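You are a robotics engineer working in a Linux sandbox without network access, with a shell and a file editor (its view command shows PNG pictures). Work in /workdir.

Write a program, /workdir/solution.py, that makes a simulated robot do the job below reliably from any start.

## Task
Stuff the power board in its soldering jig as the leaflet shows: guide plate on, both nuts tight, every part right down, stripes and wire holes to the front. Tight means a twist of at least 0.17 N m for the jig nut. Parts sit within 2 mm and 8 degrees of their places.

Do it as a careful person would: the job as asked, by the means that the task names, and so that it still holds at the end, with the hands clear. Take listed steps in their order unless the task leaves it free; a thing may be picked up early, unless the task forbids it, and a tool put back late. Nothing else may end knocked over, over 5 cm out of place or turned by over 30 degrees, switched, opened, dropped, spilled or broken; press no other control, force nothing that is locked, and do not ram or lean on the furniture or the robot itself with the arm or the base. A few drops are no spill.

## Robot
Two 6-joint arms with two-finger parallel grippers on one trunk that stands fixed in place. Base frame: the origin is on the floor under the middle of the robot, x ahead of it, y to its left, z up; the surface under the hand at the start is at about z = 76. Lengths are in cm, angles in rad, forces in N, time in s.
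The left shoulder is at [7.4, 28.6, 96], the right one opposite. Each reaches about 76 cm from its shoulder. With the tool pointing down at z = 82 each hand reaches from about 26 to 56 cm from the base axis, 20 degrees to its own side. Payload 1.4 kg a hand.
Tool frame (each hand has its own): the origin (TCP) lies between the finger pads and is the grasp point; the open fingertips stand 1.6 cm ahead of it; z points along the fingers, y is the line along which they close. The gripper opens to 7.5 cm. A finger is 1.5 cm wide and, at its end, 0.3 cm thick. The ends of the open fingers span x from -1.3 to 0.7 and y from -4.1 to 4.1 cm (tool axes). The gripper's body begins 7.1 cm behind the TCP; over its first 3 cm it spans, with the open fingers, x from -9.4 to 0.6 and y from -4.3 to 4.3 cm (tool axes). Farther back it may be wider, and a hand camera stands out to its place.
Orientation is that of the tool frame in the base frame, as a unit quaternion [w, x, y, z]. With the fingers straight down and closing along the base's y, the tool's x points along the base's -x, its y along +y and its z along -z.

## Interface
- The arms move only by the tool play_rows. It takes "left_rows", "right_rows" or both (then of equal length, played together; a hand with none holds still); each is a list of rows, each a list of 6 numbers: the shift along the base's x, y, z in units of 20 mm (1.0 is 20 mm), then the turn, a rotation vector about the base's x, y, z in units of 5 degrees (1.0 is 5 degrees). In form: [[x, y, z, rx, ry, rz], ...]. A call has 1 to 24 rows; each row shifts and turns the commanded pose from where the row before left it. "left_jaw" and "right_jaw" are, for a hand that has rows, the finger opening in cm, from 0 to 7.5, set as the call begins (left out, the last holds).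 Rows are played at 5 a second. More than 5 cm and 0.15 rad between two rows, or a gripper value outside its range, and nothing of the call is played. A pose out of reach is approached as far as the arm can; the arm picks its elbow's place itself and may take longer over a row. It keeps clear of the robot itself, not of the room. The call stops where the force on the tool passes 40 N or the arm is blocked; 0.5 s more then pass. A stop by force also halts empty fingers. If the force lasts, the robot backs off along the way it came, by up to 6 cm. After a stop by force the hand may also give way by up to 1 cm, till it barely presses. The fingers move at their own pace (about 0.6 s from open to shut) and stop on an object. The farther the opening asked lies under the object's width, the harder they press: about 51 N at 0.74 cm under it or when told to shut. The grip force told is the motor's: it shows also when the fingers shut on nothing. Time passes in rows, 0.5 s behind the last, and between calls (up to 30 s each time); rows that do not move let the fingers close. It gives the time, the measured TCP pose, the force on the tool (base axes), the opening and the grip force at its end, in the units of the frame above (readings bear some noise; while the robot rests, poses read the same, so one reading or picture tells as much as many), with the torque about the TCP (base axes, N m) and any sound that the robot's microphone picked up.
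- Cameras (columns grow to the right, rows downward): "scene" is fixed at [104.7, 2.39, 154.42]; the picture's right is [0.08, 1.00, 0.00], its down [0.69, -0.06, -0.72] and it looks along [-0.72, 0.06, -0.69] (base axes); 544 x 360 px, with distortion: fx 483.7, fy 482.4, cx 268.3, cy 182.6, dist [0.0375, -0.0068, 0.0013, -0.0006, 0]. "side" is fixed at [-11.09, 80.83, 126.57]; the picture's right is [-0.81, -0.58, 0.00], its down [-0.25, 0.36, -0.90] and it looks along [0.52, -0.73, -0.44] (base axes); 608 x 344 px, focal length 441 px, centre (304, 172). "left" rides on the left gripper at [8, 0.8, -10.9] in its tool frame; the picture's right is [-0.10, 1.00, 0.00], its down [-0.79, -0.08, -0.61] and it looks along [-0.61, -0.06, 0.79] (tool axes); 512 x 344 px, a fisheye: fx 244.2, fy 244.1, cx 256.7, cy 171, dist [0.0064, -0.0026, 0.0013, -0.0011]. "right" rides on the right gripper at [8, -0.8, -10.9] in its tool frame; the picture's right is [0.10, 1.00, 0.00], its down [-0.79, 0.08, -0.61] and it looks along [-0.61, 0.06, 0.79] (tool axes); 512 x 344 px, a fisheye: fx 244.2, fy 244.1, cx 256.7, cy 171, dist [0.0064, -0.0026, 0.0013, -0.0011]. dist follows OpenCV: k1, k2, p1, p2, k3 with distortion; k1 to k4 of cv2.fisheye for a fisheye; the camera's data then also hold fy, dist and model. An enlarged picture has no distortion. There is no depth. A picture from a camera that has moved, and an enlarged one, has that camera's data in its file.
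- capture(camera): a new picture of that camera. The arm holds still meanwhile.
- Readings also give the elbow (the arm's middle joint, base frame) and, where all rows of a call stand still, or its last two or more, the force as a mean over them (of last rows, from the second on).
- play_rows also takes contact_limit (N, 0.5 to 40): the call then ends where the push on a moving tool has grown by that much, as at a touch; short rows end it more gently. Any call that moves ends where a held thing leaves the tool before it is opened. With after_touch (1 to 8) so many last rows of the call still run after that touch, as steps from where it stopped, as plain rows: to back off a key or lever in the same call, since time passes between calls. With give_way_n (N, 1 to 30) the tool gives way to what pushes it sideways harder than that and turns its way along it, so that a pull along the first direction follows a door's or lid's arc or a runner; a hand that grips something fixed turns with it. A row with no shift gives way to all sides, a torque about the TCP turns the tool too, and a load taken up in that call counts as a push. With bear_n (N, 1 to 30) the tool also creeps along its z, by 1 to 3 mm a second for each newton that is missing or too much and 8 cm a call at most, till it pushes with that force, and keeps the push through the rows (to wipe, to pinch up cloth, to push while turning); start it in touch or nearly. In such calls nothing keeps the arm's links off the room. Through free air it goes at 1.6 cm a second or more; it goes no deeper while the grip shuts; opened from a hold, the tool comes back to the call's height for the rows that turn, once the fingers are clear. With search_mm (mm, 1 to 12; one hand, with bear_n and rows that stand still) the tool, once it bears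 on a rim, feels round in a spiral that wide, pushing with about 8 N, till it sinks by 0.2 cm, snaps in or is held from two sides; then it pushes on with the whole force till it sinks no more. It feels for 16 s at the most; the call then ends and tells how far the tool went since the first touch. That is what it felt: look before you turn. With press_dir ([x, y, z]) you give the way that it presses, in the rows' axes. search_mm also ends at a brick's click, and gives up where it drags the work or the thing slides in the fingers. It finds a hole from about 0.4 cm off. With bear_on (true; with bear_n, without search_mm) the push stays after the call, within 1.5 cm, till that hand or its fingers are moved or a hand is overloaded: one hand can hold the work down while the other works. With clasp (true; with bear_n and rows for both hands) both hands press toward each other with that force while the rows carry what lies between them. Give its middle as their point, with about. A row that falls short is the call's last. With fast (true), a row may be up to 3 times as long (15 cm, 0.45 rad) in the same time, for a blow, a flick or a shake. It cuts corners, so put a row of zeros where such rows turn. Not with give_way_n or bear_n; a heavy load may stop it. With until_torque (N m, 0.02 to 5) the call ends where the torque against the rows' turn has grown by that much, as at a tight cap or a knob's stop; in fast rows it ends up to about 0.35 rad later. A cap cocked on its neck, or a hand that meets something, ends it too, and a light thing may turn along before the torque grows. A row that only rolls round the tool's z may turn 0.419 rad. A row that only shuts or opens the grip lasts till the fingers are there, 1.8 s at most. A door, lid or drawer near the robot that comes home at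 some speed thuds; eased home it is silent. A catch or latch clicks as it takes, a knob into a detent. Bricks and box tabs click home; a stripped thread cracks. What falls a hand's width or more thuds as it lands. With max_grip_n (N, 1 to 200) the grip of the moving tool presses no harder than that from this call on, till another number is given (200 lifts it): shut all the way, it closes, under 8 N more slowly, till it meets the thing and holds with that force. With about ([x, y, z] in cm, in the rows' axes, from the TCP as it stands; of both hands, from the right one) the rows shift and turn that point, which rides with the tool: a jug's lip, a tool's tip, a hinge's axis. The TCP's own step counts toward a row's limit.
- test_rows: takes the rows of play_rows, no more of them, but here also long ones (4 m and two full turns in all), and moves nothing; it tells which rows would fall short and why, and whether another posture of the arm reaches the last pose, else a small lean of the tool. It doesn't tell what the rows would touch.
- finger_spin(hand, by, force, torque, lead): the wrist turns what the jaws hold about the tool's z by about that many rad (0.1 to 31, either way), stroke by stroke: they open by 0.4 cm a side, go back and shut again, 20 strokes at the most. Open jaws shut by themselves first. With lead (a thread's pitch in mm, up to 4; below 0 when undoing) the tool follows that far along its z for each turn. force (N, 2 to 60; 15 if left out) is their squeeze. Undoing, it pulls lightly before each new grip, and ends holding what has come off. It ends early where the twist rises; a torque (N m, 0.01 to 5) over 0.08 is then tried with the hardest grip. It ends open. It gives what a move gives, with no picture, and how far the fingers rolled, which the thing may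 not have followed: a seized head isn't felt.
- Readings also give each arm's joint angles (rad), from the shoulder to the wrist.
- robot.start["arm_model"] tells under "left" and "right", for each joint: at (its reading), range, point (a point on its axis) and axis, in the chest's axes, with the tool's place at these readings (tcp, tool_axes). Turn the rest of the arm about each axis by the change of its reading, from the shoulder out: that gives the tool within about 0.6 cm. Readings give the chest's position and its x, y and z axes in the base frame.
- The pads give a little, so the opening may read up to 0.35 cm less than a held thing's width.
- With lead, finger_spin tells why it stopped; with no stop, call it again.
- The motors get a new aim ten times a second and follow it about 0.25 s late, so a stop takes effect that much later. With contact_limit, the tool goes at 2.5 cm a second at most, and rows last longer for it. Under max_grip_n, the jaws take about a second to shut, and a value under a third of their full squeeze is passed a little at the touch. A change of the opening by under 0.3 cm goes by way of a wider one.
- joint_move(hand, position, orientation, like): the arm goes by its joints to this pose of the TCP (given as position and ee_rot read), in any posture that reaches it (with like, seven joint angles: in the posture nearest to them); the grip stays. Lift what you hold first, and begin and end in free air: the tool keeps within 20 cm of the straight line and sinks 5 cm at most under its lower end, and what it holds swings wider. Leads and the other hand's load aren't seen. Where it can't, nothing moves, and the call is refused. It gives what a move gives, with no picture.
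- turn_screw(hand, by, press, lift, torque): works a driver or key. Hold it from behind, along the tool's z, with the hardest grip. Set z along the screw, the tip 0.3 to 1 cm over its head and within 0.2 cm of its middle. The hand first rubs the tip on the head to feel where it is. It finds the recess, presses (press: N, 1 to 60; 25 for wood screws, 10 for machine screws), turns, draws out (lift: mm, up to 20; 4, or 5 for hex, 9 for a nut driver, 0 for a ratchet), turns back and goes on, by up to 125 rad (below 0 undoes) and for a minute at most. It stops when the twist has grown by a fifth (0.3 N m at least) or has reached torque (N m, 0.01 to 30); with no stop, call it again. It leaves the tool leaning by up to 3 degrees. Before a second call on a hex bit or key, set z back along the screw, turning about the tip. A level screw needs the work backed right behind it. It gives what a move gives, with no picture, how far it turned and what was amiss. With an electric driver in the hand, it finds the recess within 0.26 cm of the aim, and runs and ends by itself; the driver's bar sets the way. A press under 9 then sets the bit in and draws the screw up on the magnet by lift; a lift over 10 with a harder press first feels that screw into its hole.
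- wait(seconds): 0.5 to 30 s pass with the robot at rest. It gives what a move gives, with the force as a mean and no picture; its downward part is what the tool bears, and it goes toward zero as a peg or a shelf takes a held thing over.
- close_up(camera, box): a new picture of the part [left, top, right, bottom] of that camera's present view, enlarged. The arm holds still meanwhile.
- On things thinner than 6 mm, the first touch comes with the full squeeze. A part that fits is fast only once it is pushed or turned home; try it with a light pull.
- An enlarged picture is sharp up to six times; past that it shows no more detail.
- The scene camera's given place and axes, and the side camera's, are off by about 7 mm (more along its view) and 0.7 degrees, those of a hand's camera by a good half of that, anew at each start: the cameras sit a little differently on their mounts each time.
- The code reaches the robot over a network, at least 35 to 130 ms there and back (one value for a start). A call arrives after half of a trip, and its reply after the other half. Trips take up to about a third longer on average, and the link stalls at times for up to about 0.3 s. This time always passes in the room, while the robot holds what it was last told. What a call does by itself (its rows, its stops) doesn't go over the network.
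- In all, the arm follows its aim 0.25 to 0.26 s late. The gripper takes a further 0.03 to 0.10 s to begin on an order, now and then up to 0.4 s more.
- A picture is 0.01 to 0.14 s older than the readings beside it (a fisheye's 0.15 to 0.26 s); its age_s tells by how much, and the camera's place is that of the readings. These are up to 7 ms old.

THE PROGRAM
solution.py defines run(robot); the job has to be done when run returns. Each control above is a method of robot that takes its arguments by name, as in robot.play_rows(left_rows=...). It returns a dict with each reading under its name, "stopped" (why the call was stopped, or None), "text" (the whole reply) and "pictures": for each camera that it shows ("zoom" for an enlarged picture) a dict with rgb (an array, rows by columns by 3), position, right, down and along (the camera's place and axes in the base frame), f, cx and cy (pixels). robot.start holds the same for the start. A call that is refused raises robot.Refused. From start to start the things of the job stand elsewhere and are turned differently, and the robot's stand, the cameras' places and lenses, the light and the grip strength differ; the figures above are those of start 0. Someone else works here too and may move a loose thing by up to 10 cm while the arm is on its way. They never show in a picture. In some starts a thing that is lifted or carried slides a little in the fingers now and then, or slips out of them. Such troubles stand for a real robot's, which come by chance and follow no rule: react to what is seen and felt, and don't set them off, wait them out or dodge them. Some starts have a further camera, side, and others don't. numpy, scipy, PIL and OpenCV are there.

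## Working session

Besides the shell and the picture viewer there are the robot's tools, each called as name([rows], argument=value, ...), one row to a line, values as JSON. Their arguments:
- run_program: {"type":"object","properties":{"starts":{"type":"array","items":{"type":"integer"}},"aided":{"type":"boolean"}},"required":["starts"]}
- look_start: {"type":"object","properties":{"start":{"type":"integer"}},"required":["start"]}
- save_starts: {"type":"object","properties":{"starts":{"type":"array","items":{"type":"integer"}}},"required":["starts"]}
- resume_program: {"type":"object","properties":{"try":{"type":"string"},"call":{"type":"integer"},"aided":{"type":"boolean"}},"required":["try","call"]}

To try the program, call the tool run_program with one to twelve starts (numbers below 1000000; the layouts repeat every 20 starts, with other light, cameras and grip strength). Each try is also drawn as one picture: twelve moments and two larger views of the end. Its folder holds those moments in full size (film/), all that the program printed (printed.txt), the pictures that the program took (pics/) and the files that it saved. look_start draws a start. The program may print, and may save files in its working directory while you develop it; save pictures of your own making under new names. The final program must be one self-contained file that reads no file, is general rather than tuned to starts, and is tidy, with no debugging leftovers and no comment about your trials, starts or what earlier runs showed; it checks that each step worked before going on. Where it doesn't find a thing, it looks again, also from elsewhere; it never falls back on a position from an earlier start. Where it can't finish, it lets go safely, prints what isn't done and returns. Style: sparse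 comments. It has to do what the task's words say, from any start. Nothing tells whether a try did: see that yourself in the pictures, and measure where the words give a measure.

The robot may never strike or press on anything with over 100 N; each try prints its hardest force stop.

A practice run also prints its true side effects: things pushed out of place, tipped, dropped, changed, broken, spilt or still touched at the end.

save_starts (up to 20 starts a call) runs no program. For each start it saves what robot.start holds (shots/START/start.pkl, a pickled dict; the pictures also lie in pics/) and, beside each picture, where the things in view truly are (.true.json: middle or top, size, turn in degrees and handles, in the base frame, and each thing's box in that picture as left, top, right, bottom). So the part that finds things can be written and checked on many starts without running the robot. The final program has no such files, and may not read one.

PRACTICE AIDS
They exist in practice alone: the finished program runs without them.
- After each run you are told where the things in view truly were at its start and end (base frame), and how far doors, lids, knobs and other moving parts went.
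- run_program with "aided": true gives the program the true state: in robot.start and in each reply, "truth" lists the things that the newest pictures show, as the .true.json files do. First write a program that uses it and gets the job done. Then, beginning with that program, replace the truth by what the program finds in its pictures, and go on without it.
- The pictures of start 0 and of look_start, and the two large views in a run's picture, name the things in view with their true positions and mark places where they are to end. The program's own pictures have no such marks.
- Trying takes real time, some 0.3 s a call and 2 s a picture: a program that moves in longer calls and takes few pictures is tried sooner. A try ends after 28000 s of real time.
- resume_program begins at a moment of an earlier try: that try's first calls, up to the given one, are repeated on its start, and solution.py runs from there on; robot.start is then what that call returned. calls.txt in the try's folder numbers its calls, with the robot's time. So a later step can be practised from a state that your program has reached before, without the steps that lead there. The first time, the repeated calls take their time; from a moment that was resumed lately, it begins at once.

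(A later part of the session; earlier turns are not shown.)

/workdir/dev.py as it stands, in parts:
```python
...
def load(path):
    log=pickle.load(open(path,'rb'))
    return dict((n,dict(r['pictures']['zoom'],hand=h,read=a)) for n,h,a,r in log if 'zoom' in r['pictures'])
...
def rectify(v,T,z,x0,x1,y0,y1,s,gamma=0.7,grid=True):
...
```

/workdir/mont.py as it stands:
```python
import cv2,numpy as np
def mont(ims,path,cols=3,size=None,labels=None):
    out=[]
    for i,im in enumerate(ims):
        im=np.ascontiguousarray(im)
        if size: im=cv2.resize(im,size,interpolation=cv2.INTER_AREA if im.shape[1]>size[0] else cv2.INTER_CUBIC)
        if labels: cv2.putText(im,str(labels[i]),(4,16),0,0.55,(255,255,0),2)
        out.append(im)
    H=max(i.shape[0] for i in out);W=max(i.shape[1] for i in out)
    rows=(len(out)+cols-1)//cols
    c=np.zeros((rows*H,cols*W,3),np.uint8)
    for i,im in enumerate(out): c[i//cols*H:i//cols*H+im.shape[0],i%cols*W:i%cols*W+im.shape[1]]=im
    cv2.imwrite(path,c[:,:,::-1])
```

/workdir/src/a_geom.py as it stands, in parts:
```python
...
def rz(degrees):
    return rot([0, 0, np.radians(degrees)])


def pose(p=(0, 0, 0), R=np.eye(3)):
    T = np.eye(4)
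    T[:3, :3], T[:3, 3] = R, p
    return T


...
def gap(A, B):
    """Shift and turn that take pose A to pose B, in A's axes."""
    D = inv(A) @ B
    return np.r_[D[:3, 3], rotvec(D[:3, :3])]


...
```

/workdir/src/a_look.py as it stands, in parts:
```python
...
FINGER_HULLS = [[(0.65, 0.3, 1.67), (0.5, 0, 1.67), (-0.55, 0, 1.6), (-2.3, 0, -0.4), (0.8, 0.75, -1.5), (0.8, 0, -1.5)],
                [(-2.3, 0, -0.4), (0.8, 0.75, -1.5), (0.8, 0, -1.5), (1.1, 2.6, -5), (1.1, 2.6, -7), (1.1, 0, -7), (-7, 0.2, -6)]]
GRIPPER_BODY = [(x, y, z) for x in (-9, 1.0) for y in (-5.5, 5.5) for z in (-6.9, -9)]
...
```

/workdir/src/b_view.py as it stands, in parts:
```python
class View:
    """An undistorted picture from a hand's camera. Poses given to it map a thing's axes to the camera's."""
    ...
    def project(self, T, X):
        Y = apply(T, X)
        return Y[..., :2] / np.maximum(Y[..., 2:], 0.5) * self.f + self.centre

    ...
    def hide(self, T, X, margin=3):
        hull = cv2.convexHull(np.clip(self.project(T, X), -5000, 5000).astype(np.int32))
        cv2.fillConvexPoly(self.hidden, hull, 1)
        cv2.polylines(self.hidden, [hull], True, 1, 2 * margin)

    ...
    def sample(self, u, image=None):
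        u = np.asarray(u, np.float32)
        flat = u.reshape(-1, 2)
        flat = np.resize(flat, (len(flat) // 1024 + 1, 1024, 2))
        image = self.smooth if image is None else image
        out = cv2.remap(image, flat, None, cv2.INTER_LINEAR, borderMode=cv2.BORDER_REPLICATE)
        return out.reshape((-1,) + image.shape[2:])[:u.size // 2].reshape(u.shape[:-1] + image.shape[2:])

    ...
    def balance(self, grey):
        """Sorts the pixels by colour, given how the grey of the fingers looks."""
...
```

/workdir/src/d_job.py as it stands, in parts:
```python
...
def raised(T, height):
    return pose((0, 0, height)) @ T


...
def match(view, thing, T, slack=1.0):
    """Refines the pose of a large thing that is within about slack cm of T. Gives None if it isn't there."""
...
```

```bash
cd /workdir && cat src/d_job.py; cat harness.py build.py s1.py ov.py; cat runs/010_start0/printed.txt; ls runs/010_start0
```

```text
BENCH = 78.0
FINE = (0.05, 0.05, 0.25, 1.0, 1.0, 1.0)
FAIR = (0.12, 0.12, 0.2, 1.0, 1.0, 1.0)


def raised(T, height):
    return pose((0, 0, height)) @ T


def levelled(T):
    return pose(T[:3, 3], rz(yaw_of(T)))


def hold(point, yaw, lean):
    """A grasp in a thing's axes. At yaw 0 the fingers close along its length and the camera is at its front."""
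    return pose(point, rz(90 + yaw) @ ry(-lean) @ DOWN)


def match(view, thing, T, slack=1.0):
    """Refines the pose of a large thing that is within about slack cm of T. Gives None if it isn't there."""
    spread = np.r_[[slack] * 3, [0.03 * slack + 0.005] * 3]
    reach = min(20.0, slack * view.f / T[2, 3])
    if reach > 5:
        T, _ = view.fit(T, thing.border, spread, np.geomspace(reach, 4, 4), view.contrast(*thing.colours) * 30)
    hidden = view.hidden.copy()
    for solid in thing.solids:
        view.hide(T, solid)
    T, share = view.fit(T, thing.edges, spread, (4, 2.5, 1.5, 1.5))
    view.hidden = hidden
    return T if share > 0.6 and view.points > 40 else None


class Job:
    def __init__(self, robot):
        self.robot = robot
        self.left, self.right = Arm(robot, "left"), Arm(robot, "right")
        self.where = {}

    def lookout(self, arm, x, y, z, yaw=0.0):
        """Brings the hand over a place, leaning out as far as its reach needs."""
        for lean in range(0, 46, 3):
            T = pose((x, y, z), rz(yaw) @ ry(-lean) @ DOWN)
            if arm.reaches(T):
                return arm.go(T, step=3.5)
        raise Trouble("can't look at (%.0f, %.0f)" % (x, y))

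    def learn(self, arm):
        side = 1 if arm is self.left else -1
        for x, y, jaw in ((38, 18, 4.5), (40, 10, 3.0), (36, 26, 5.0), (42, 18, 3.5)):
            arm.go(pose((x, side * y, 94), DOWN), step=3.5, jaw=jaw)
            if arm.learn_camera():
                return arm.grip(7.5)
        raise Trouble("can't make out the %s hand's fingers" % arm.side)

    def spot(self, arm, view, thing, centre, radius, yaws):
        """Scans a view for a large thing that lies level, and corrects the arm's tilt by it."""
        score, T = view.scan(view.world, centre[2], thing.colours, thing.stencil, yaws, centre, radius)
        if score < 0.2:
            return None
        fits = []
        for turn in (0, 180)[:1 + (np.ptp(yaws) > 180)]:
            fit = match(view, thing, view.world @ T @ pose(R=rz(turn)), 2.0)
            if fit is not None:
                fits.append((view.points, fit))
        return self.level_by(arm, max(fits, key=lambda f: f[0])[1]) if fits else None

    def level_by(self, arm, seen):
        local = inv(arm.eye) @ seen
        T = arm.tool @ local
        if tilt_of(T) > 10:
            return None
        arm.is_at(pose(arm.tool[:3, 3], levelled(T)[:3, :3] @ local[:3, :3].T))
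        return arm.tool @ local

    def search(self, arm, thing, yaws):
        side = 1 if arm is self.left else -1
        stations = [(38, 18), (38, 36), (38, 2), (30, 26), (30, 8), (42, 48), (44, 26)]
        stations.sort(key=lambda s: norm(arm.tool[:2, 3] - (s[0], side * s[1])))
        for x, y in stations:
            self.lookout(arm, x, side * y, 94)
            view = arm.look()
            T = self.spot(arm, view, thing, np.array([x + 5, side * y, BENCH]), 24, yaws)
            if T is not None:
                return T
        raise Trouble("can't find the " + thing.name)

    def square_up(self, arm, thing):
        """Learns the camera's twist about the vertical by seeing one fixed thing from two places."""
        seen = []
        for across in (5, -5):
            x, y, z = self.where[thing][:3, 3]
            self.lookout(arm, x - 7, y + across, z + 11)
            T = self.spot(arm, arm.look(), thing, self.where[thing][:3, 3], 5, yaw_of(self.where[thing]) + np.arange(-9, 10, 3))
            if T is None:
                raise Trouble("lost sight of the " + thing.name)
            seen.append((arm.read[:3, 3], T @ inv(inv(arm.tool) @ T), inv(T) @ arm.tool))
        (a, _, a_local), (b, _, b_local) = seen
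        read, local = b - a, b_local[:3, 3] - a_local[:3, 3]
        R = rz(np.degrees(np.arctan2(read[1], read[0]) - np.arctan2(local[1], local[0])))
        self.where[thing] = pose((a + b) / 2 - R @ (a_local[:3, 3] + b_local[:3, 3]) / 2, R)
        arm.fixes = []
        arm.is_at(self.where[thing] @ b_local)

    def anchor(self, arm, view, thing, slack=0.8):
        """Takes the arm's true pose from a thing whose place is known."""
        T = match(view, thing, view.world @ self.where[thing], slack)
        if T is None:
            return False
        arm.is_at(self.where[thing] @ inv(T) @ arm.eye)
        view.world = arm.eye @ inv(arm.tool)
        return True

    def survey(self):
        for arm, thing in ((self.left, Jig), (self.right, Foam)):
            self.learn(arm)
            self.where[thing] = self.search(arm, thing, np.arange(-150, -29, 4))
            self.square_up(arm, thing)
        for thing in (Board, Plate):
            self.where[thing] = self.search(self.left, thing, np.arange(0, 360, 4))

    def sight(self, arm, thing, box=Arm.MIDDLE):
        """Looks again at a large loose thing, and says whether it is still near its place."""
        view, T = arm.look(box), self.where[thing]
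        seen = match(view, thing, view.world @ T, 0.8)
        T = self.level_by(arm, seen) if seen is not None else self.spot(arm, view, thing, T[:3, 3], 14, np.arange(0, 360, 4))
        if T is None:
            arm.go(raised(arm.tool, max(0, 90 - arm.tool[2, 3])))
            T = self.search(arm, thing, np.arange(0, 360, 4))
        still = norm(gap(self.where[thing], T)[:3]) < 1.5
        self.where[thing] = T
        return still

    def lift_large(self, arm, thing, grasp, width):
        """Picks the board or the plate up by what stands on it, and gives its pose in the tool's axes."""
        for _ in range(4):
            arm.go(raised(arm.tool, max(0, 87 - arm.tool[2, 3])), raised(self.where[thing] @ grasp, 5), jaw=width + 2.4)
            if not self.sight(arm, thing):
                continue
            arm.go(raised(self.where[thing] @ grasp, 2.2), step=1.5)
            if not self.sight(arm, thing):
                continue
            goal = self.where[thing] @ grasp
            arm.go(goal, step=0.8)
            arm.settle(goal, FAIR, tries=4)
            local = inv(arm.tool) @ self.where[thing]
            arm.grip(0)
            if abs(arm.opening - width) < 0.5:
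                arm.go(raised(arm.tool, 7), step=1.2)
                return local
            arm.grip(width + 2.4)
        raise Trouble("can't pick up the " + thing.name)

    def in_hand(self, arm, view, thing, local):
        T = match(view, thing, arm.eye @ local, 0.5)
        if T is None:
            raise Trouble("the %s isn't in the hand" % thing.name)
        view.hide(T, thing.rim[:, :3], 4)
        for solid in thing.solids:
            view.hide(T, solid)
        return inv(arm.eye) @ T

    def lay_in_jig(self, arm, thing, local, home, clear):
        """Carries the board or the plate over the jig and lines it up just above where it will first touch."""
        for height in (clear + 4.5, clear + 1.5, clear + 0.3, clear + 0.3):
            goal = raised(home, height) @ inv(local)
            if height > clear + 1:
                arm.go(goal, step=2.0 if height > clear + 2 else 1.0)
            else:
                arm.go(goal, step=0.5)
                arm.settle(goal, (0.05, 0.05, 0.15, 0.3, 0.7, 0.25), local[:3, 3])
            view = arm.look(Arm.WIDE)
            local = self.in_hand(arm, view, thing, local)
            self.anchor(arm, view, Jig, 0.4)
        return local

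    def seat_board(self):
        arm = self.left
        local = self.lift_large(arm, Board, hold((0, 1.2, 2.7), 0, 6), 3.4)
        home = raised(self.where[Jig], -0.3)
        local = self.lay_in_jig(arm, Board, local, home, 0.6)
        arm.go(raised(home, -0.3) @ inv(local), step=0.3, free=False)
        arm.look()
        arm.grip(5.5)
        arm.go(raised(arm.tool, 5), step=1.2)
        arm.look()

    def fit_plate(self):
        arm = self.left
        local = self.lift_large(arm, Plate, hold((0, -2.0, 2.3), 0, 0), 3.0)
        home = raised(self.where[Jig], 0.4)
        local = self.lay_in_jig(arm, Plate, local, home, 1.8)
        arm.go(raised(home, -0.2) @ inv(local), step=0.3, free=False)
        arm.look()
        arm.grip(5.0)
        arm.go(raised(arm.tool, 5), step=1.2)
        arm.look()


import pickle, time, base64, traceback, sys
np.set_printoptions(linewidth=200, suppress=True, precision=2)
class Dev:
    calls = 0; views = []; moves = []; clock = 0; n = 0; keep = True; t0 = time.time()
def say(*a): print('[%d %.0fs]' % (Dev.calls, Dev.clock), *a)
class Spy:
    def __init__(s, r): s._r = r; s.start = r.start; s.Refused = r.Refused
    def __getattr__(s, k):
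        f = getattr(s._r, k)
        def g(**kw):
            r = f(**kw); Dev.calls += 1; Dev.clock = r.get('clock', Dev.clock)
            if 'truth' in r: Dev.truth = r['truth']
            if r.get('stopped') or k not in ('play_rows', 'close_up', 'capture') or 'bear_n' in kw or 'sound' in r['text']:
                say(k, {a: b for a, b in kw.items() if 'rows' not in a}, [l for l in r['text'].split('\n') if not l.startswith(('left_', 'right_', 'chest', 'clock', 'left j', 'right j'))])
            return r
        return g
def flush():
    for v in Dev.views:
        im = v.rgb.copy()
        im[v.hidden > 0] = im[v.hidden > 0] * 0.8
        for T, e, share in v.marks:
            for u in v.project(T, e[:, :3]):
                if np.abs(u).max() < 3000: cv2.circle(im, (int(u[0] * 16), int(u[1] * 16)), 10, (255, 0, 255) if share > 0.6 else (255, 0, 0), -1, cv2.LINE_AA, 4)
        cv2.putText(im, '%d %s' % (v.call, ' '.join('%.2f' % m[2] for m in v.marks)), (4, 14), 0, 0.45, (255, 255, 0), 1)
        cv2.imwrite('o%04d.jpg' % v.call, im[:, :, ::-1])
        ok, png = cv2.imencode('.png', v.rgb)
        pickle.dump(dict(png=png, f=v.f, c=v.centre, marks=[(m[0], m[2]) for m in v.marks], **v.info), open('d%04d.pkl' % v.call, 'wb'))
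    Dev.views = []
_look, _fit, _play = Arm.look, View.fit, Arm.play
def look(s, *a, **k):
    flush()
    v = _look(s, *a, **k); v.call = Dev.calls; v.marks = []
    v.info = dict(side=s.side, eye=s.eye, read=s.read, tool=s.tool, opening=s.opening, grey=s.grey, q=s.q)
    Dev.views.append(v); return v
def fit(s, T, model, spread, reaches=(6, 3, 1.5), *a, **k):
    T, share = _fit(s, T, model, spread, reaches, *a, **k)
    if reaches[-1] < 3 and hasattr(s, 'marks'): s.marks.append((T, model(inv(T)[:3, 3]) if callable(model) else model, share))
    return T, share
def play(s, commands, *a, **k):
    q, c, b = s.q, s.command, s.band
    r = _play(s, commands, *a, **k)
    Dev.moves.append((Dev.calls, s.side, q, c, np.array(commands), s.q, b, k.get('free', True), s.read, s.reply.get(s.side + '_ft_force'), sys._getframe(1).f_code.co_name))
    return r
Arm.look, View.fit, Arm.play = look, fit, play
def show(T): return np.r_[T[:3, 3], np.degrees(rotvec(T[:3, :3]))]
def trace(cls, name, fmt):
    f = getattr(cls, name)
    def g(s, *a, **k):
        n = Dev.calls; r = f(s, *a, **k); say(name, fmt(s, a, k, r, Dev.calls - n)); return r
    setattr(cls, name, g)
trace(Arm, 'settle', lambda s, a, k, r, n: (bool(r), n, s.miss(a[0], a[2] if len(a) > 2 else k.get('point', (0, 0, 0)))))
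trace(Arm, 'go', lambda s, a, k, r, n: (s.side, a[-1][:3, 3], 'miss', s.miss(a[-1], (0, 0, 0))))
trace(Arm, 'grip', lambda s, a, k, r, n: (a, s.opening, s.squeeze))
trace(Arm, 'is_at', lambda s, a, k, r, n: (s.side, s.shift, np.degrees(s.twist)))
def checkpoint(job, name):
    flush()
    keep = job.robot
    job.robot = job.left.robot = job.right.robot = None
    state = dict(vars(job)); state['left'] = dict(vars(job.left), chain=vars(job.left.chain), reply=None); state['right'] = dict(vars(job.right), chain=vars(job.right.chain), reply=None)
    state['where'] = {getattr(k, '__name__', k): v for k, v in job.where.items()}
    pickle.dump((Dev.calls, state), open('cp_%s.pkl' % name, 'wb'))
    job.robot = job.left.robot = job.right.robot = keep
    say('CHECKPOINT', name, 'wall %.0f' % (time.time() - Dev.t0))
def restore(robot, blob):
    Dev.calls, state = pickle.loads(base64.b64decode(blob))
    job = Job.__new__(Job); vars(job).update(state); job.robot = robot
    job.where = {globals().get(k, k) if isinstance(k, str) else k: v for k, v in state['where'].items()}
    for side in ('left', 'right'):
        a = Arm.__new__(Arm); vars(a).update(state[side]); c = Chain.__new__(Chain); vars(c).update(a.chain); a.chain = c; a.robot = robot; setattr(job, side, a)
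        if side + '_position' in robot.start: a.take(robot.start)
    return job
def run(robot):
    robot = Spy(robot)
    job = restore(robot, STATE) if STATE else Job(robot)
    try:
        script(job)
    except Exception:
        traceback.print_exc(file=sys.stdout)
    flush()
    pickle.dump(Dev.moves, open('moves.pkl', 'wb'))
    say('END wall %.0f' % (time.time() - Dev.t0))
import sys,glob,base64,pickle
src=''.join(open(f).read() for f in sorted(glob.glob('/workdir/src/*.py')))
if len(sys.argv)>1:
    blob=base64.b64encode(open(sys.argv[2],'rb').read()).decode() if len(sys.argv)>2 else ''
    if blob: print('call',pickle.load(open(sys.argv[2],'rb'))[0])
    src+=open('/workdir/harness.py').read()+'\nSTATE=%r\n'%blob+open(sys.argv[1]).read()
compile(src,'s','exec'); open('/workdir/solution.py','w').write(src)
def script(job):
    job.survey(); say({k.name:show(T) for k,T in job.where.items()}); checkpoint(job,'survey')
    job.seat_board(); checkpoint(job,'board')
    job.fit_plate(); checkpoint(job,'plate')
import sys,glob,cv2,re
from mont import mont
d=sys.argv[1]; a,b=int(sys.argv[2]),int(sys.argv[3]); cols=int(sys.argv[4]) if len(sys.argv)>4 else 4
fs=[f for f in sorted(glob.glob(f'runs/{d}*/o*.jpg')) if a<=int(f[-8:-4])<=b]
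ims=[cv2.imread(f)[:,:,::-1] for f in fs]
if cols>3: ims=[cv2.resize(i,None,fx=1600/cols/512,fy=1600/cols/512,interpolation=cv2.INTER_AREA) for i in ims]
mont(ims,'v/a.png',cols); print(len(fs))
[1 2s] go ('left', array([38., 18., 94.]), 'miss', array([ 0.  , -0.11,  0.42,  0.  , -0.34, -0.8 ]))
[3 4s] go ('left', array([40., 10., 94.]), 'miss', array([ 0.46,  0.34,  0.2 ,  0.23, -0.46,  1.38]))
[5 6s] grip ((7.5,), 7.49, 0.0)
[6 7s] go ('left', array([38.,  2., 94.]), 'miss', array([ 0.46,  0.27, -0.16, -0.25, -0.02,  0.68]))
[7 7s] is_at ('left', array([0., 0., 0.]), array([ 0.58,  0.32, -0.  ]))
[8 10s] go ('left', array([39.07, 15.16, 90.49]), 'miss', array([-0.18, -0.24,  0.21, -0.32,  0.06, -0.57]))
[9 10s] is_at ('left', array([0., 0., 0.]), array([1.75, 0.6 , 0.  ]))
[10 11s] go ('left', array([39.07,  5.16, 90.49]), 'miss', array([ 0.19,  0.86,  0.  ,  0.38, -0.01,  1.38]))
[11 11s] is_at ('left', array([0., 0., 0.]), array([ 0.72, -0.07,  0.  ]))
[11 11s] is_at ('left', array([ 0.01,  0.19, -0.04]), array([ 0.72, -0.09, -3.8 ]))
[12 13s] go ('right', array([ 38., -18.,  94.]), 'miss', array([-0.12, -0.02,  0.38,  0.  , -0.34, -0.46]))
[14 15s] grip ((7.5,), 7.51, 0.1)
[15 16s] go ('right', array([ 38., -18.,  94.]), 'miss', array([ 0.16,  0.06, -0.05,  0.23, -0.46,  0.  ]))
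[16 16s] is_at ('right', array([0., 0., 0.]), array([-2.06, -2.27, -0.  ]))
[17 18s] go ('right', array([ 39.49, -12.78,  88.65]), 'miss', array([ 0.37,  0.04, -0.49,  0.08,  0.68,  0.34]))
[18 18s] is_at ('right', array([0., 0., 0.]), array([ 2.78, -1.66, -0.08]))
[19 20s] go ('right', array([ 39.49, -22.78,  88.65]), 'miss', array([-0.14,  0.19, -0.3 , -0.08,  0.14,  0.8 ]))
[20 20s] is_at ('right', array([0., 0., 0.]), array([-6.32,  1.35,  0.15]))
[20 20s] is_at ('right', array([-0.09,  1.86,  0.09]), array([-6.31,  1.4 , -0.87]))
[21 21s] go ('left', array([38.,  2., 94.]), 'miss', array([-0.12,  0.82, -0.67,  0.89,  1.3 ,  1.21]))
[23 24s] go ('left', array([30.,  8., 94.]), 'miss', array([-0.16,  0.55, -0.64,  0.61,  1.23,  0.14]))
[24 24s] is_at ('left', array([ 0.01,  0.19, -0.04]), array([ 0.76,  1.09, -3.81]))
[25 26s] go ('left', array([30.,  8., 94.]), 'miss', array([ 0.02,  0.07,  0.05, -0.04, -0.16, -0.55]))
[27 28s] go ('left', array([38.,  2., 94.]), 'miss', array([-0.26,  0.1 , -0.03,  0.56,  0.51, -0.18]))
[29 31s] go ('left', array([38., 18., 94.]), 'miss', array([ 0.03, -0.35, -0.13, -0.54, -0.38, -1.23]))
[31 33s] go ('left', array([30., 26., 94.]), 'miss', array([ 0.38,  0.38, -0.28,  0.1 ,  0.56,  0.15]))
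[32 33s] is_at ('left', array([ 0.01,  0.19, -0.04]), array([-0.02,  0.07, -3.81]))
[32 33s] {'jig': array([ 46.39,   9.74,  79.4 ,  -0.  ,  -0.  , -91.17]), 'foam': array([ 45.91, -17.8 ,  76.67,   0.  ,   0.  , -89.69]), 'board': array([45.85, 30.32, 77.81,  0.  ,  0.  , -1.39]), 'guide plate': array([45.89, 45.25, 77.77, -0.  ,  0.  , -1.37])}
[32 33s] CHECKPOINT survey wall 52
[33 38s] go ('left', array([45.88, 31.52, 85.51]), 'miss', array([-0.2 ,  0.02,  0.16,  0.09, -0.23,  0.79]))
[34 38s] is_at ('left', array([ 0.01,  0.19, -0.04]), array([-0.54,  0.54, -3.81]))
[35 40s] go ('left', array([45.48, 32.35, 82.46]), 'miss', array([ 0.38,  0.01,  0.06,  0.22, -0.32, -0.63]))
[36 40s] is_at ('left', array([ 0.01,  0.19, -0.04]), array([-0.58,  0.68, -3.81]))
[37 42s] go ('left', array([45.47, 32.36, 80.17]), 'miss', array([-0.12,  0.06,  0.16, -0.03, -0.04,  0.7 ]))
[41 46s] settle (False, 4, array([ 0.01,  0.14,  0.09, -0.04, -0.34,  0.12]))
[42 48s] grip ((0,), 3.32, 50.5)
[43 50s] go ('left', array([45.43, 32.2 , 87.09]), 'miss', array([-0.64, -0.08, -0.02, -0.05,  0.73,  0.03]))
[44 53s] go ('left', array([47.45,  9.72, 86.81]), 'miss', array([-0.73, -0.1 , -0.74,  1.57, -0.32, -0.14]))
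[45 53s] is_at ('left', array([-0.01,  0.04,  0.1 ]), array([ 0.63, -0.06, -3.24]))
[46 55s] go ('left', array([47.79,  9.73, 83.7 ]), 'miss', array([-0.01,  0.23, -0.92,  1.29, -0.51, -0.06]))
[47 55s] is_at ('left', array([-0.03,  0.05, -0.37]), array([ 1.99,  1.13, -3.53]))
[48 57s] go ('left', array([47.79,  9.72, 82.49]), 'miss', array([ 0.19, -0.18,  0.53, -0.38, -0.54, -0.11]))
[56 66s] settle (False, 8, array([ 0.08, -0.08,  0.04, -0.02,  0.02,  0.04]))
[57 66s] is_at ('left', array([-0.09, -0.25, -0.32]), array([ 1.87,  1.87, -3.64]))
[58 67s] go ('left', array([47.79,  9.72, 82.49]), 'miss', array([-0.09, -0.08, -0.03, -0.04,  0.23,  0.26]))
[66 75s] settle (False, 8, array([-0.16, -0.02, -0.16,  0.11,  0.81,  0.05]))
[67 75s] is_at ('left', array([-0.11, -0.21, -0.25]), array([ 1.74,  1.97, -3.62]))
[68 78s] go ('left', array([47.79,  9.73, 81.29]), 'miss', array([-0.14,  0.09, -0.62,  0.6 ,  0.82,  0.04]))
[70 79s] grip ((5.5,), 5.53, 0.1)
[71 81s] go ('left', array([47.86,  9.62, 86.69]), 'miss', array([-0.34,  0.17, -0.07,  0.13,  0.57,  0.13]))
[72 81s] CHECKPOINT board wall 112
[73 85s] go ('left', array([45.84, 43.25, 85.07]), 'miss', array([ 0.08, -0.29, -0.6 , -0.6 ,  0.15,  0.18]))
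[74 85s] is_at ('left', array([ 0.01,  0.19, -0.04]), array([-0.38,  0.12, -3.81]))
[75 87s] go ('left', array([45.37, 43.94, 82.36]), 'miss', array([-0.41, -0.02, -0.5 , -0.88,  0.38,  0.13]))
[76 87s] is_at ('left', array([ 0.01,  0.19, -0.04]), array([-0.74,  0.47, -3.81]))
[77 89s] go ('left', array([45.39, 44.2 , 80.08]), 'miss', array([ 0.35,  0.03,  0.15, -0.29, -0.18, -0.43]))
[80 92s] settle (True, 3, array([ 0.09,  0.03,  0.1 , -0.09,  0.63, -0.03]))
[81 94s] grip ((0,), 2.95, 51.1)
[82 96s] go ('left', array([45.31, 44.17, 86.98]), 'miss', array([ 0.73,  0.48,  0.96,  0.81, -1.91,  0.1 ]))
[83 100s] go ('left', array([44.36,  9.87, 88.3 ]), 'miss', array([-0.12, -0.07, -0.42,  0.48, -0.42, -0.06]))
[84 100s] is_at ('left', array([ 1.1 , -0.29, -1.03]), array([-0.49,  6.47, -3.29]))
[85 102s] go ('left', array([44.41,  9.8 , 85.24]), 'miss', array([-0.12, -0.23, -0.2 , -0.2 ,  0.07, -0.25]))
[86 102s] is_at ('left', array([ 0.23, -0.02, -0.64]), array([ 1.81,  2.84, -3.11]))
[87 104s] go ('left', array([44.41,  9.8 , 84.04]), 'miss', array([ 0.1 , -0.02, -0.44,  0.24,  0.19,  0.26]))
[91 108s] settle (True, 4, array([ 0.03,  0.01,  0.13, -0.11,  0.09,  0.15]))
[92 108s] is_at ('left', array([ 0.07, -0.05, -0.51]), array([ 1.84,  1.6 , -3.42]))
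[93 110s] go ('left', array([44.41,  9.8 , 84.03]), 'miss', array([ 0.18, -0.14,  0.04, -0.26, -0.54,  0.12]))
[95 112s] settle (True, 2, array([-0.04, -0.01,  0.05,  0.11, -0.09,  0.01]))
[96 112s] is_at ('left', array([-0.02, -0.09, -0.44]), array([ 2.25,  1.41, -3.49]))
[97 114s] go ('left', array([44.41,  9.8 , 81.73]), 'miss', array([ 0.2 ,  0.04, -1.78,  0.07,  0.29, -0.02]))
[99 116s] grip ((5.0,), 4.97, 0.1)
[100 118s] go ('left', array([44.45,  9.62, 87.61]), 'miss', array([-0.25,  0.04,  0.  ,  0.23,  0.1 ,  0.  ]))
[101 118s] CHECKPOINT plate wall 180
[101 118s] END wall 180
calls.txt
cp_board.pkl
cp_plate.pkl
cp_survey.pkl
d0002.pkl
d0004.pkl
d0007.pkl
d0009.pkl
d0011.pkl
d0013.pkl
d0016.pkl
d0018.pkl
d0020.pkl
d0022.pkl
d0024.pkl
d0026.pkl
d0028.pkl
d0030.pkl
d0032.pkl
d0034.pkl
d0036.pkl
d0045.pkl
d0047.pkl
d0057.pkl
d0067.pkl
d0069.pkl
d0072.pkl
d0074.pkl
d0076.pkl
d0084.pkl
d0086.pkl
d0092.pkl
d0096.pkl
d0098.pkl
d0101.pkl
film
film.png
moves.pkl
o0002.jpg
o0004.jpg
o0007.jpg
o0009.jpg
o0011.jpg
o0013.jpg
o0016.jpg
o0018.jpg
o0020.jpg
o0022.jpg
o0024.jpg
o0026.jpg
o0028.jpg
o0030.jpg
o0032.jpg
o0034.jpg
o0036.jpg
o0045.jpg
o0047.jpg
o0057.jpg
o0067.jpg
o0069.jpg
o0072.jpg
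o0074.jpg
o0076.jpg
o0084.jpg
o0086.jpg
o0092.jpg
o0096.jpg
o0098.jpg
o0101.jpg
pics
printed.txt
solution.py
```

```bash
cd /workdir && python ov.py 010 45 101 4
```

```text
14
```

View /workdir/v/a.png

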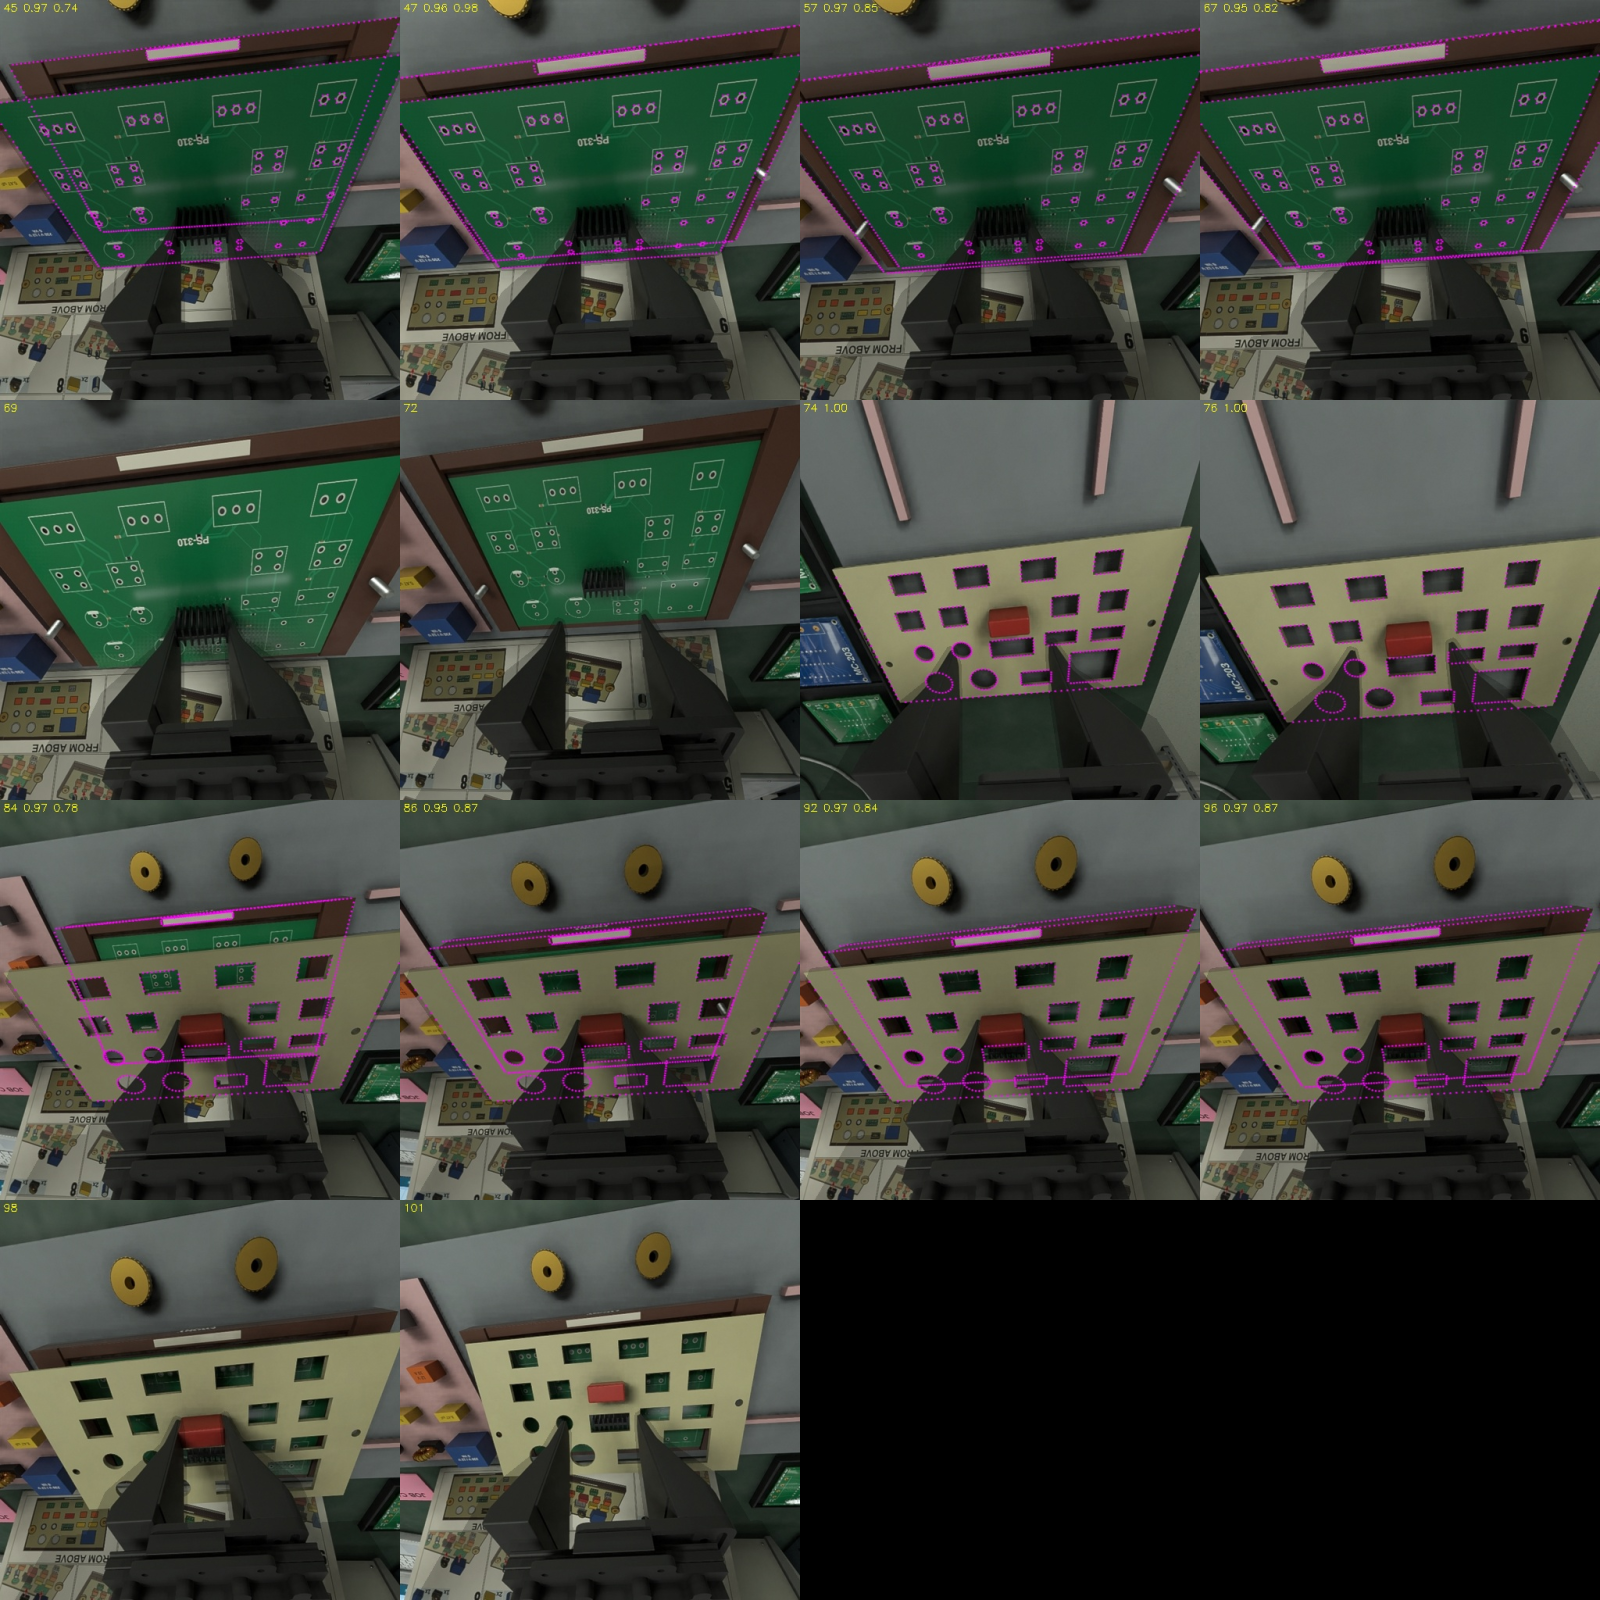

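View /workdir/runs/010_start0/film.png

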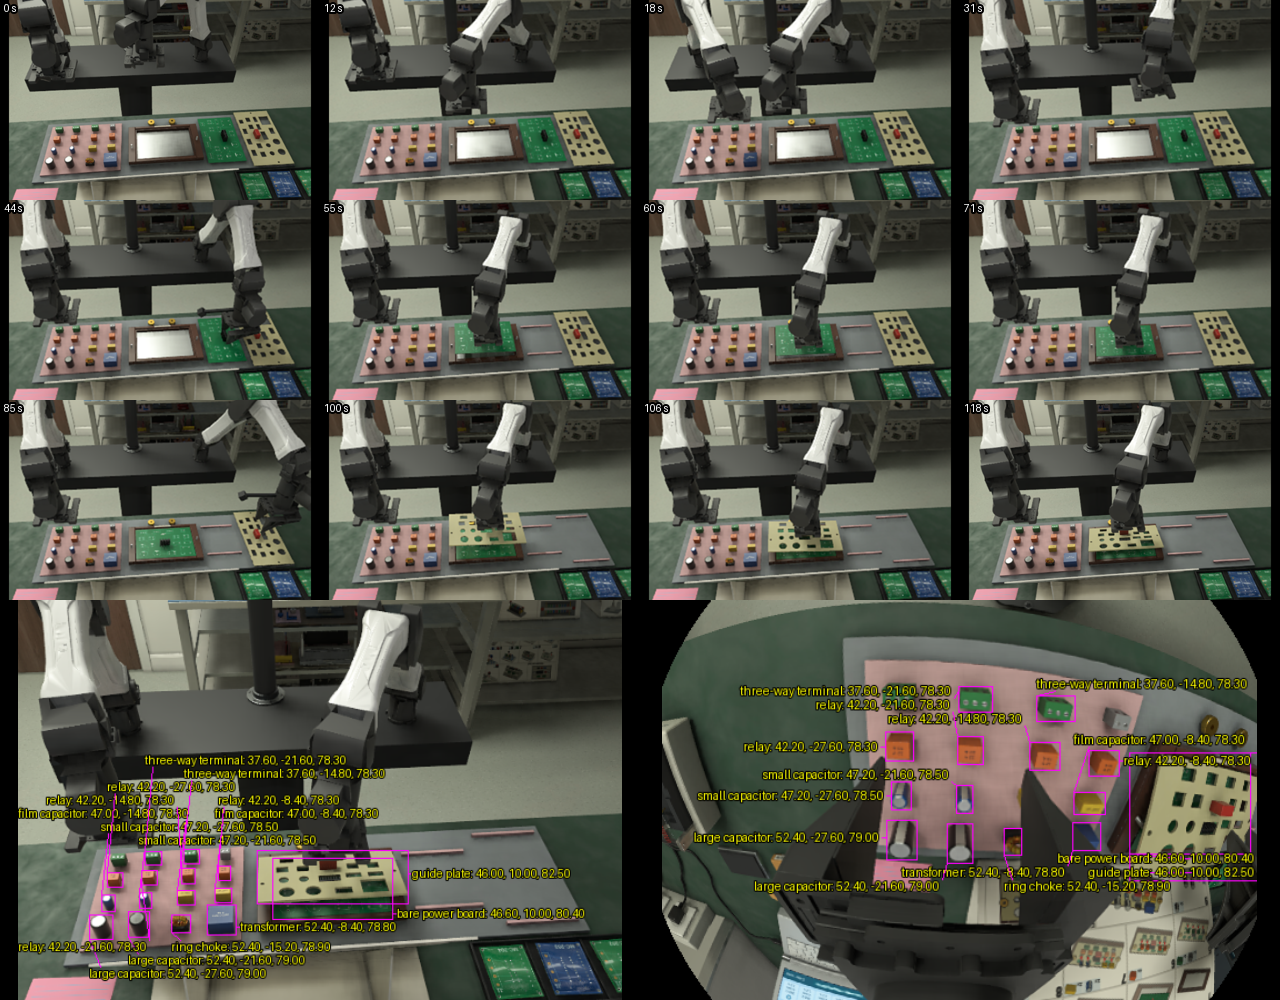

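```bash
cd /workdir && cat dev.py mont.py; cat > b1.py <<'E'
exec(open('dev.py').read())
def dview(run,n):
    d=pickle.load(open(glob.glob(f'runs/{run}*/d{n:04d}.pkl')[0],'rb'))
    v=View(dict(rgb=cv2.imdecode(d['png'],1),f=d['f'],cx=d['c'][0],cy=d['c'][1])); v.d=d
    v.world=d['eye']@inv(d['tool'])
    for way, hull in itertools.product((-1, 1), FINGER_HULLS):
        v.hide(d['eye'], (np.array(hull) + (0, d['opening'] / 2, 0)) * (1, way, 1))
    v.hide(d['eye'], GRIPPER_BODY)
    if d['grey'] is not None: v.balance(d['grey'])
    return v
E
cat > b2.py <<'E'
exec(open('b1.py').read())
J=pose((46.39,9.74,79.4),rz(-91.17))
ims=[]
for n in (72,69):
    v=dview('010',n)
    T=match(v,Board,v.world@raised(J,-0.3),1.0); print(n,v.points,v.doubt, np.round(inv(v.world)@T,2)[:3,3])
    Tj=match(v,Jig,v.world@J,0.5); print('jig in board frame',gap(T,Tj)*[1,1,1,57,57,57])
    for z in (0.0,0.2,0.4):
        g=np.stack(np.meshgrid(np.arange(-13,13,0.02),np.arange(-8.5,-5,0.02)),-1)
        im=v.sample(v.project(T,np.dstack([g,np.full(g.shape[:2],z)])),v.rgb.astype(np.float32)); im=(255*(im/255)**0.6).astype(np.uint8).copy()
        for y in (-7.5,-6.5,-7.15):
            for x in range(0,1300,20): im[int(round((y+8.5)/0.02)),x:x+3]=(255,255,0)
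        for x in (-12.5,-10,-3,3,10,12.5): im[::5,int(round((x+13)/0.02))]=(255,255,0)
        ims.append(im)
cv2.imwrite('v/a.png',np.vstack(ims)[:,:,::-1])
E
python b2.py
```

```text
import glob,pickle,sys,time
from mont import mont
for f in sorted(glob.glob('/workdir/src/*.py')):
    exec(compile(open(f).read(),f,'exec'))
np.set_printoptions(linewidth=200,suppress=True,precision=3)
from scipy.optimize import least_squares
def camT(p): return pose(p['position'],Rotation.from_matrix(np.c_[p['right'],p['down'],p['along']]).as_matrix())
def qR(q): return Rotation.from_quat([q[1],q[2],q[3],q[0]]).as_matrix()
def load(path):
    log=pickle.load(open(path,'rb'))
    return dict((n,dict(r['pictures']['zoom'],hand=h,read=a)) for n,h,a,r in log if 'zoom' in r['pictures'])
def draw(v,T,X,scale=1,col=(255,0,255),im=None,r=1):
    if im is None: im=cv2.resize(v.rgb,None,fx=scale,fy=scale,interpolation=cv2.INTER_CUBIC)
    for u in (v.project(T,np.asarray(X)[:,:3])+0.5)*scale-0.5:
        if np.abs(u).max()<5000: cv2.circle(im,(int(u[0]*16),int(u[1]*16)),int(16*r),col,-1,cv2.LINE_AA,4)
    return im
def getview(p,TE,w=7.5):
    v=View(p)
    X=[(0.85,sg*(w/2+y),z) for sg in (-1,1) for y,z in ((0.9,-3.5),(0.9,-4),(1.2,-4),(1.0,-4.5),(1.4,-4.5),(0.7,-3))]
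    f=np.median(v.sample(v.project(TE,np.array(X,float))),0)
    for sg in (-1,1):
        for h in FINGER_HULLS: v.hide(TE,(np.array(h)+(0,w/2,0))*(1,sg,1))
    v.hide(TE,GRIPPER_BODY)
    v.balance(f); return v
COL={'grey':(150,150,160),'black':(0,0,0),'bench':(30,70,50),'green':(0,200,80),'khaki':(220,210,140),'brown':(120,60,30),'pink':(255,160,190),'red':(255,0,0),'orange':(255,130,0),'yellow':(255,255,0),'blue':(0,60,255)}
def labim(v):
    im=np.array([COL[n] for n,_ in PALETTE],np.uint8)[v.labels]; im[v.hidden>0]=(v.rgb[v.hidden>0]//2+100); return im
def data009():
    L={s:load(f'runs/009_start{s}/log.pkl') for s in range(1,9)}
    P,TE,E=pickle.load(open('fing.pkl','rb'))
    for k in TE: TE[k]=TE[k]@pose((0.1,0,-0.07))
    V={}
    for s in L:
        G={h:getview(L[s][n],TE[s,h]).grey for h,n in (('left','surveyL_0'),('right','surveyR_0'))}
        for n,p in L[s].items():
            if n[:2] in('fL','fR'): continue
            h=p['hand'];v=getview(p,TE[s,h]); v.balance(G[h]); v.hand=h; v.eye=TE[s,h]; a=p['read']
            v.tool=pose(a[h+'_position'],qR(a[h+'_ee_rot'])); v.q=np.array(a[h+'_joint angles'])[[0,1,3,4,5,6]]
            v.W=TE[s,h]@inv(v.tool); V[s,n[:-2]]=v
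    return V
def fixed_outline(x,y,w,h,z,n,m,sign=0):
    c=corners(x,y,w,h,z); return np.vstack([line(c[i-1],c[i],n if i%2 else m,sign) for i in range(4)])
def wm(T,f,eye): return moved(T,f(apply(inv(T),eye)))
def bundle(V,Ts,model,par,names,reaches,fixpose=False):
    keys=list(Ts)
    for reach in reaches:
        rowsJ=[];rowsr=[];N=len(names)+6*len(keys)
        for j,k in enumerate(keys):
            v=V[k];T=Ts[k];eye=inv(T)[:3,3];m=model(par,eye,k);f,n,seen,good=v.find_edges(T,m,reach)
            r0=((v.project(T,m[:,:3])-f)*n).sum(1); J=np.zeros((len(m),N))
            for i,a in enumerate(names):
                m2=model(dict(par,**{a:par[a]+1e-5}),eye,k)
                if len(m2)==len(m): J[:,i]=np.clip((((v.project(T,m2[:,:3])-f)*n).sum(1)-r0)/1e-5,-200,200)
            if not fixpose:
              for i in range(6): J[:,len(names)+6*j+i]=(((v.project(T@nudge(np.eye(6)[i]*1e-6),m[:,:3])-f)*n).sum(1)-r0)/1e-6
            rowsJ.append(J[good]);rowsr.append(r0[good])
        J=np.vstack(rowsJ);r=np.concatenate(rowsr);x=np.zeros(N)
        for _ in range(6):
            e=r+J@x;w=1/(1+(e/max(.4,reach/4))**2); x=-np.linalg.solve(J.T@(J*w[:,None])+np.eye(N)*10,J.T@(w*r))
        for i,a in enumerate(names): par[a]=float(par[a]+x[i])
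        for j,k in enumerate(keys): Ts[k]=Ts[k]@nudge(x[len(names)+6*j:][:6])
        print(reach,np.median(np.abs(e)).round(3),(np.abs(e)<1).mean().round(3))
    print({k:round(v,3) for k,v in par.items()})
def rectify(v,T,z,x0,x1,y0,y1,s,gamma=0.7,grid=True):
    xs,ys=np.meshgrid(np.arange(x0,x1,1/s),np.arange(y1,y0,-1/s))
    u=v.project(T,np.dstack([xs,ys,xs*0+z])).astype(np.float32)
    im=cv2.remap(np.clip((v.rgb/255.)**gamma*265,0,255).astype(np.uint8),u[...,0],u[...,1],cv2.INTER_CUBIC)
    if grid:
        for x in range(int(np.ceil(x0)),int(x1)+1):
            for y in range(int(np.ceil(y0)),int(y1)+1): cv2.circle(im,(int(round((x-x0)*s)),int(round((y1-y)*s))),1,(0,255,255),-1)
            cv2.putText(im,str(x),(int((x-x0)*s)-8,12),0,.35,(255,255,0))
        for y in range(int(np.ceil(y0)),int(y1)+1): cv2.putText(im,str(y),(2,int((y1-y)*s)+4),0,.35,(255,255,0))
    return im
import cv2,numpy as np
def mont(ims,path,cols=3,size=None,labels=None):
    out=[]
    for i,im in enumerate(ims):
        im=np.ascontiguousarray(im)
        if size: im=cv2.resize(im,size,interpolation=cv2.INTER_AREA if im.shape[1]>size[0] else cv2.INTER_CUBIC)
        if labels: cv2.putText(im,str(labels[i]),(4,16),0,0.55,(255,255,0),2)
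        out.append(im)
    H=max(i.shape[0] for i in out);W=max(i.shape[1] for i in out)
    rows=(len(out)+cols-1)//cols
    c=np.zeros((rows*H,cols*W,3),np.uint8)
    for i,im in enumerate(out): c[i//cols*H:i//cols*H+im.shape[0],i%cols*W:i%cols*W+im.shape[1]]=im
    cv2.imwrite(path,c[:,:,::-1])
72 485 [0.005 0.003 0.006 0.001 0.001 0.   ] [46.46  9.76 79.13]
jig in board frame [ 0.021 -0.263  0.123 -2.274  0.023  0.066]
69 411 [0.005 0.002 0.004 0.001 0.001 0.   ] [46.57  9.63 79.39]
jig in board frame [ 0.064 -0.261 -0.112 -1.057  1.176  0.042]
```

View /workdir/v/a.png

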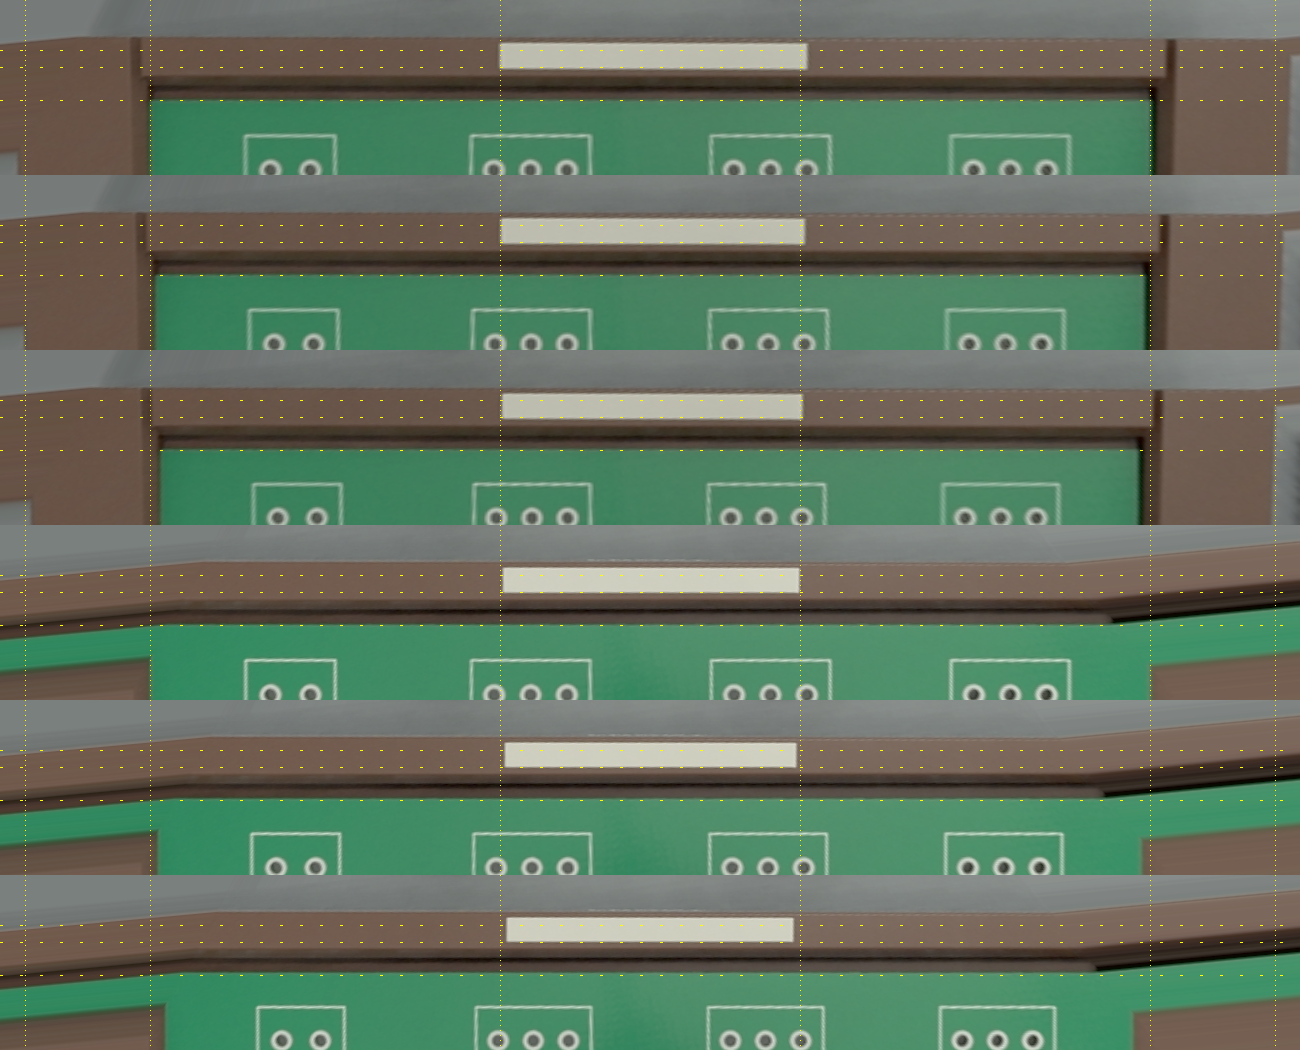

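```bash
cd /workdir && cat > b2.py <<'E'
exec(open('b1.py').read())
J=pose((46.39,9.74,79.4),rz(-91.17))
ims=[]
v=dview('010',72)
T=match(v,Board,v.world@raised(J,-0.3),1.0)
print(inv(T)[:3,3])
a=rectify(v,T,0.3,-14,14,-9,9,50,0.55)
v=dview('010',11)
T=v.d['marks'][-1][0]; print(inv(T)[:3,3])
b=rectify(v,T,0.0,-14,14,-9,9,50,0.55)
cv2.imwrite('v/a.png',np.vstack([a,b])[:,:,::-1])
E
python b2.py
```

```text
[-1.027 -7.132 17.496]
[  3.982 -15.42   21.771]
```

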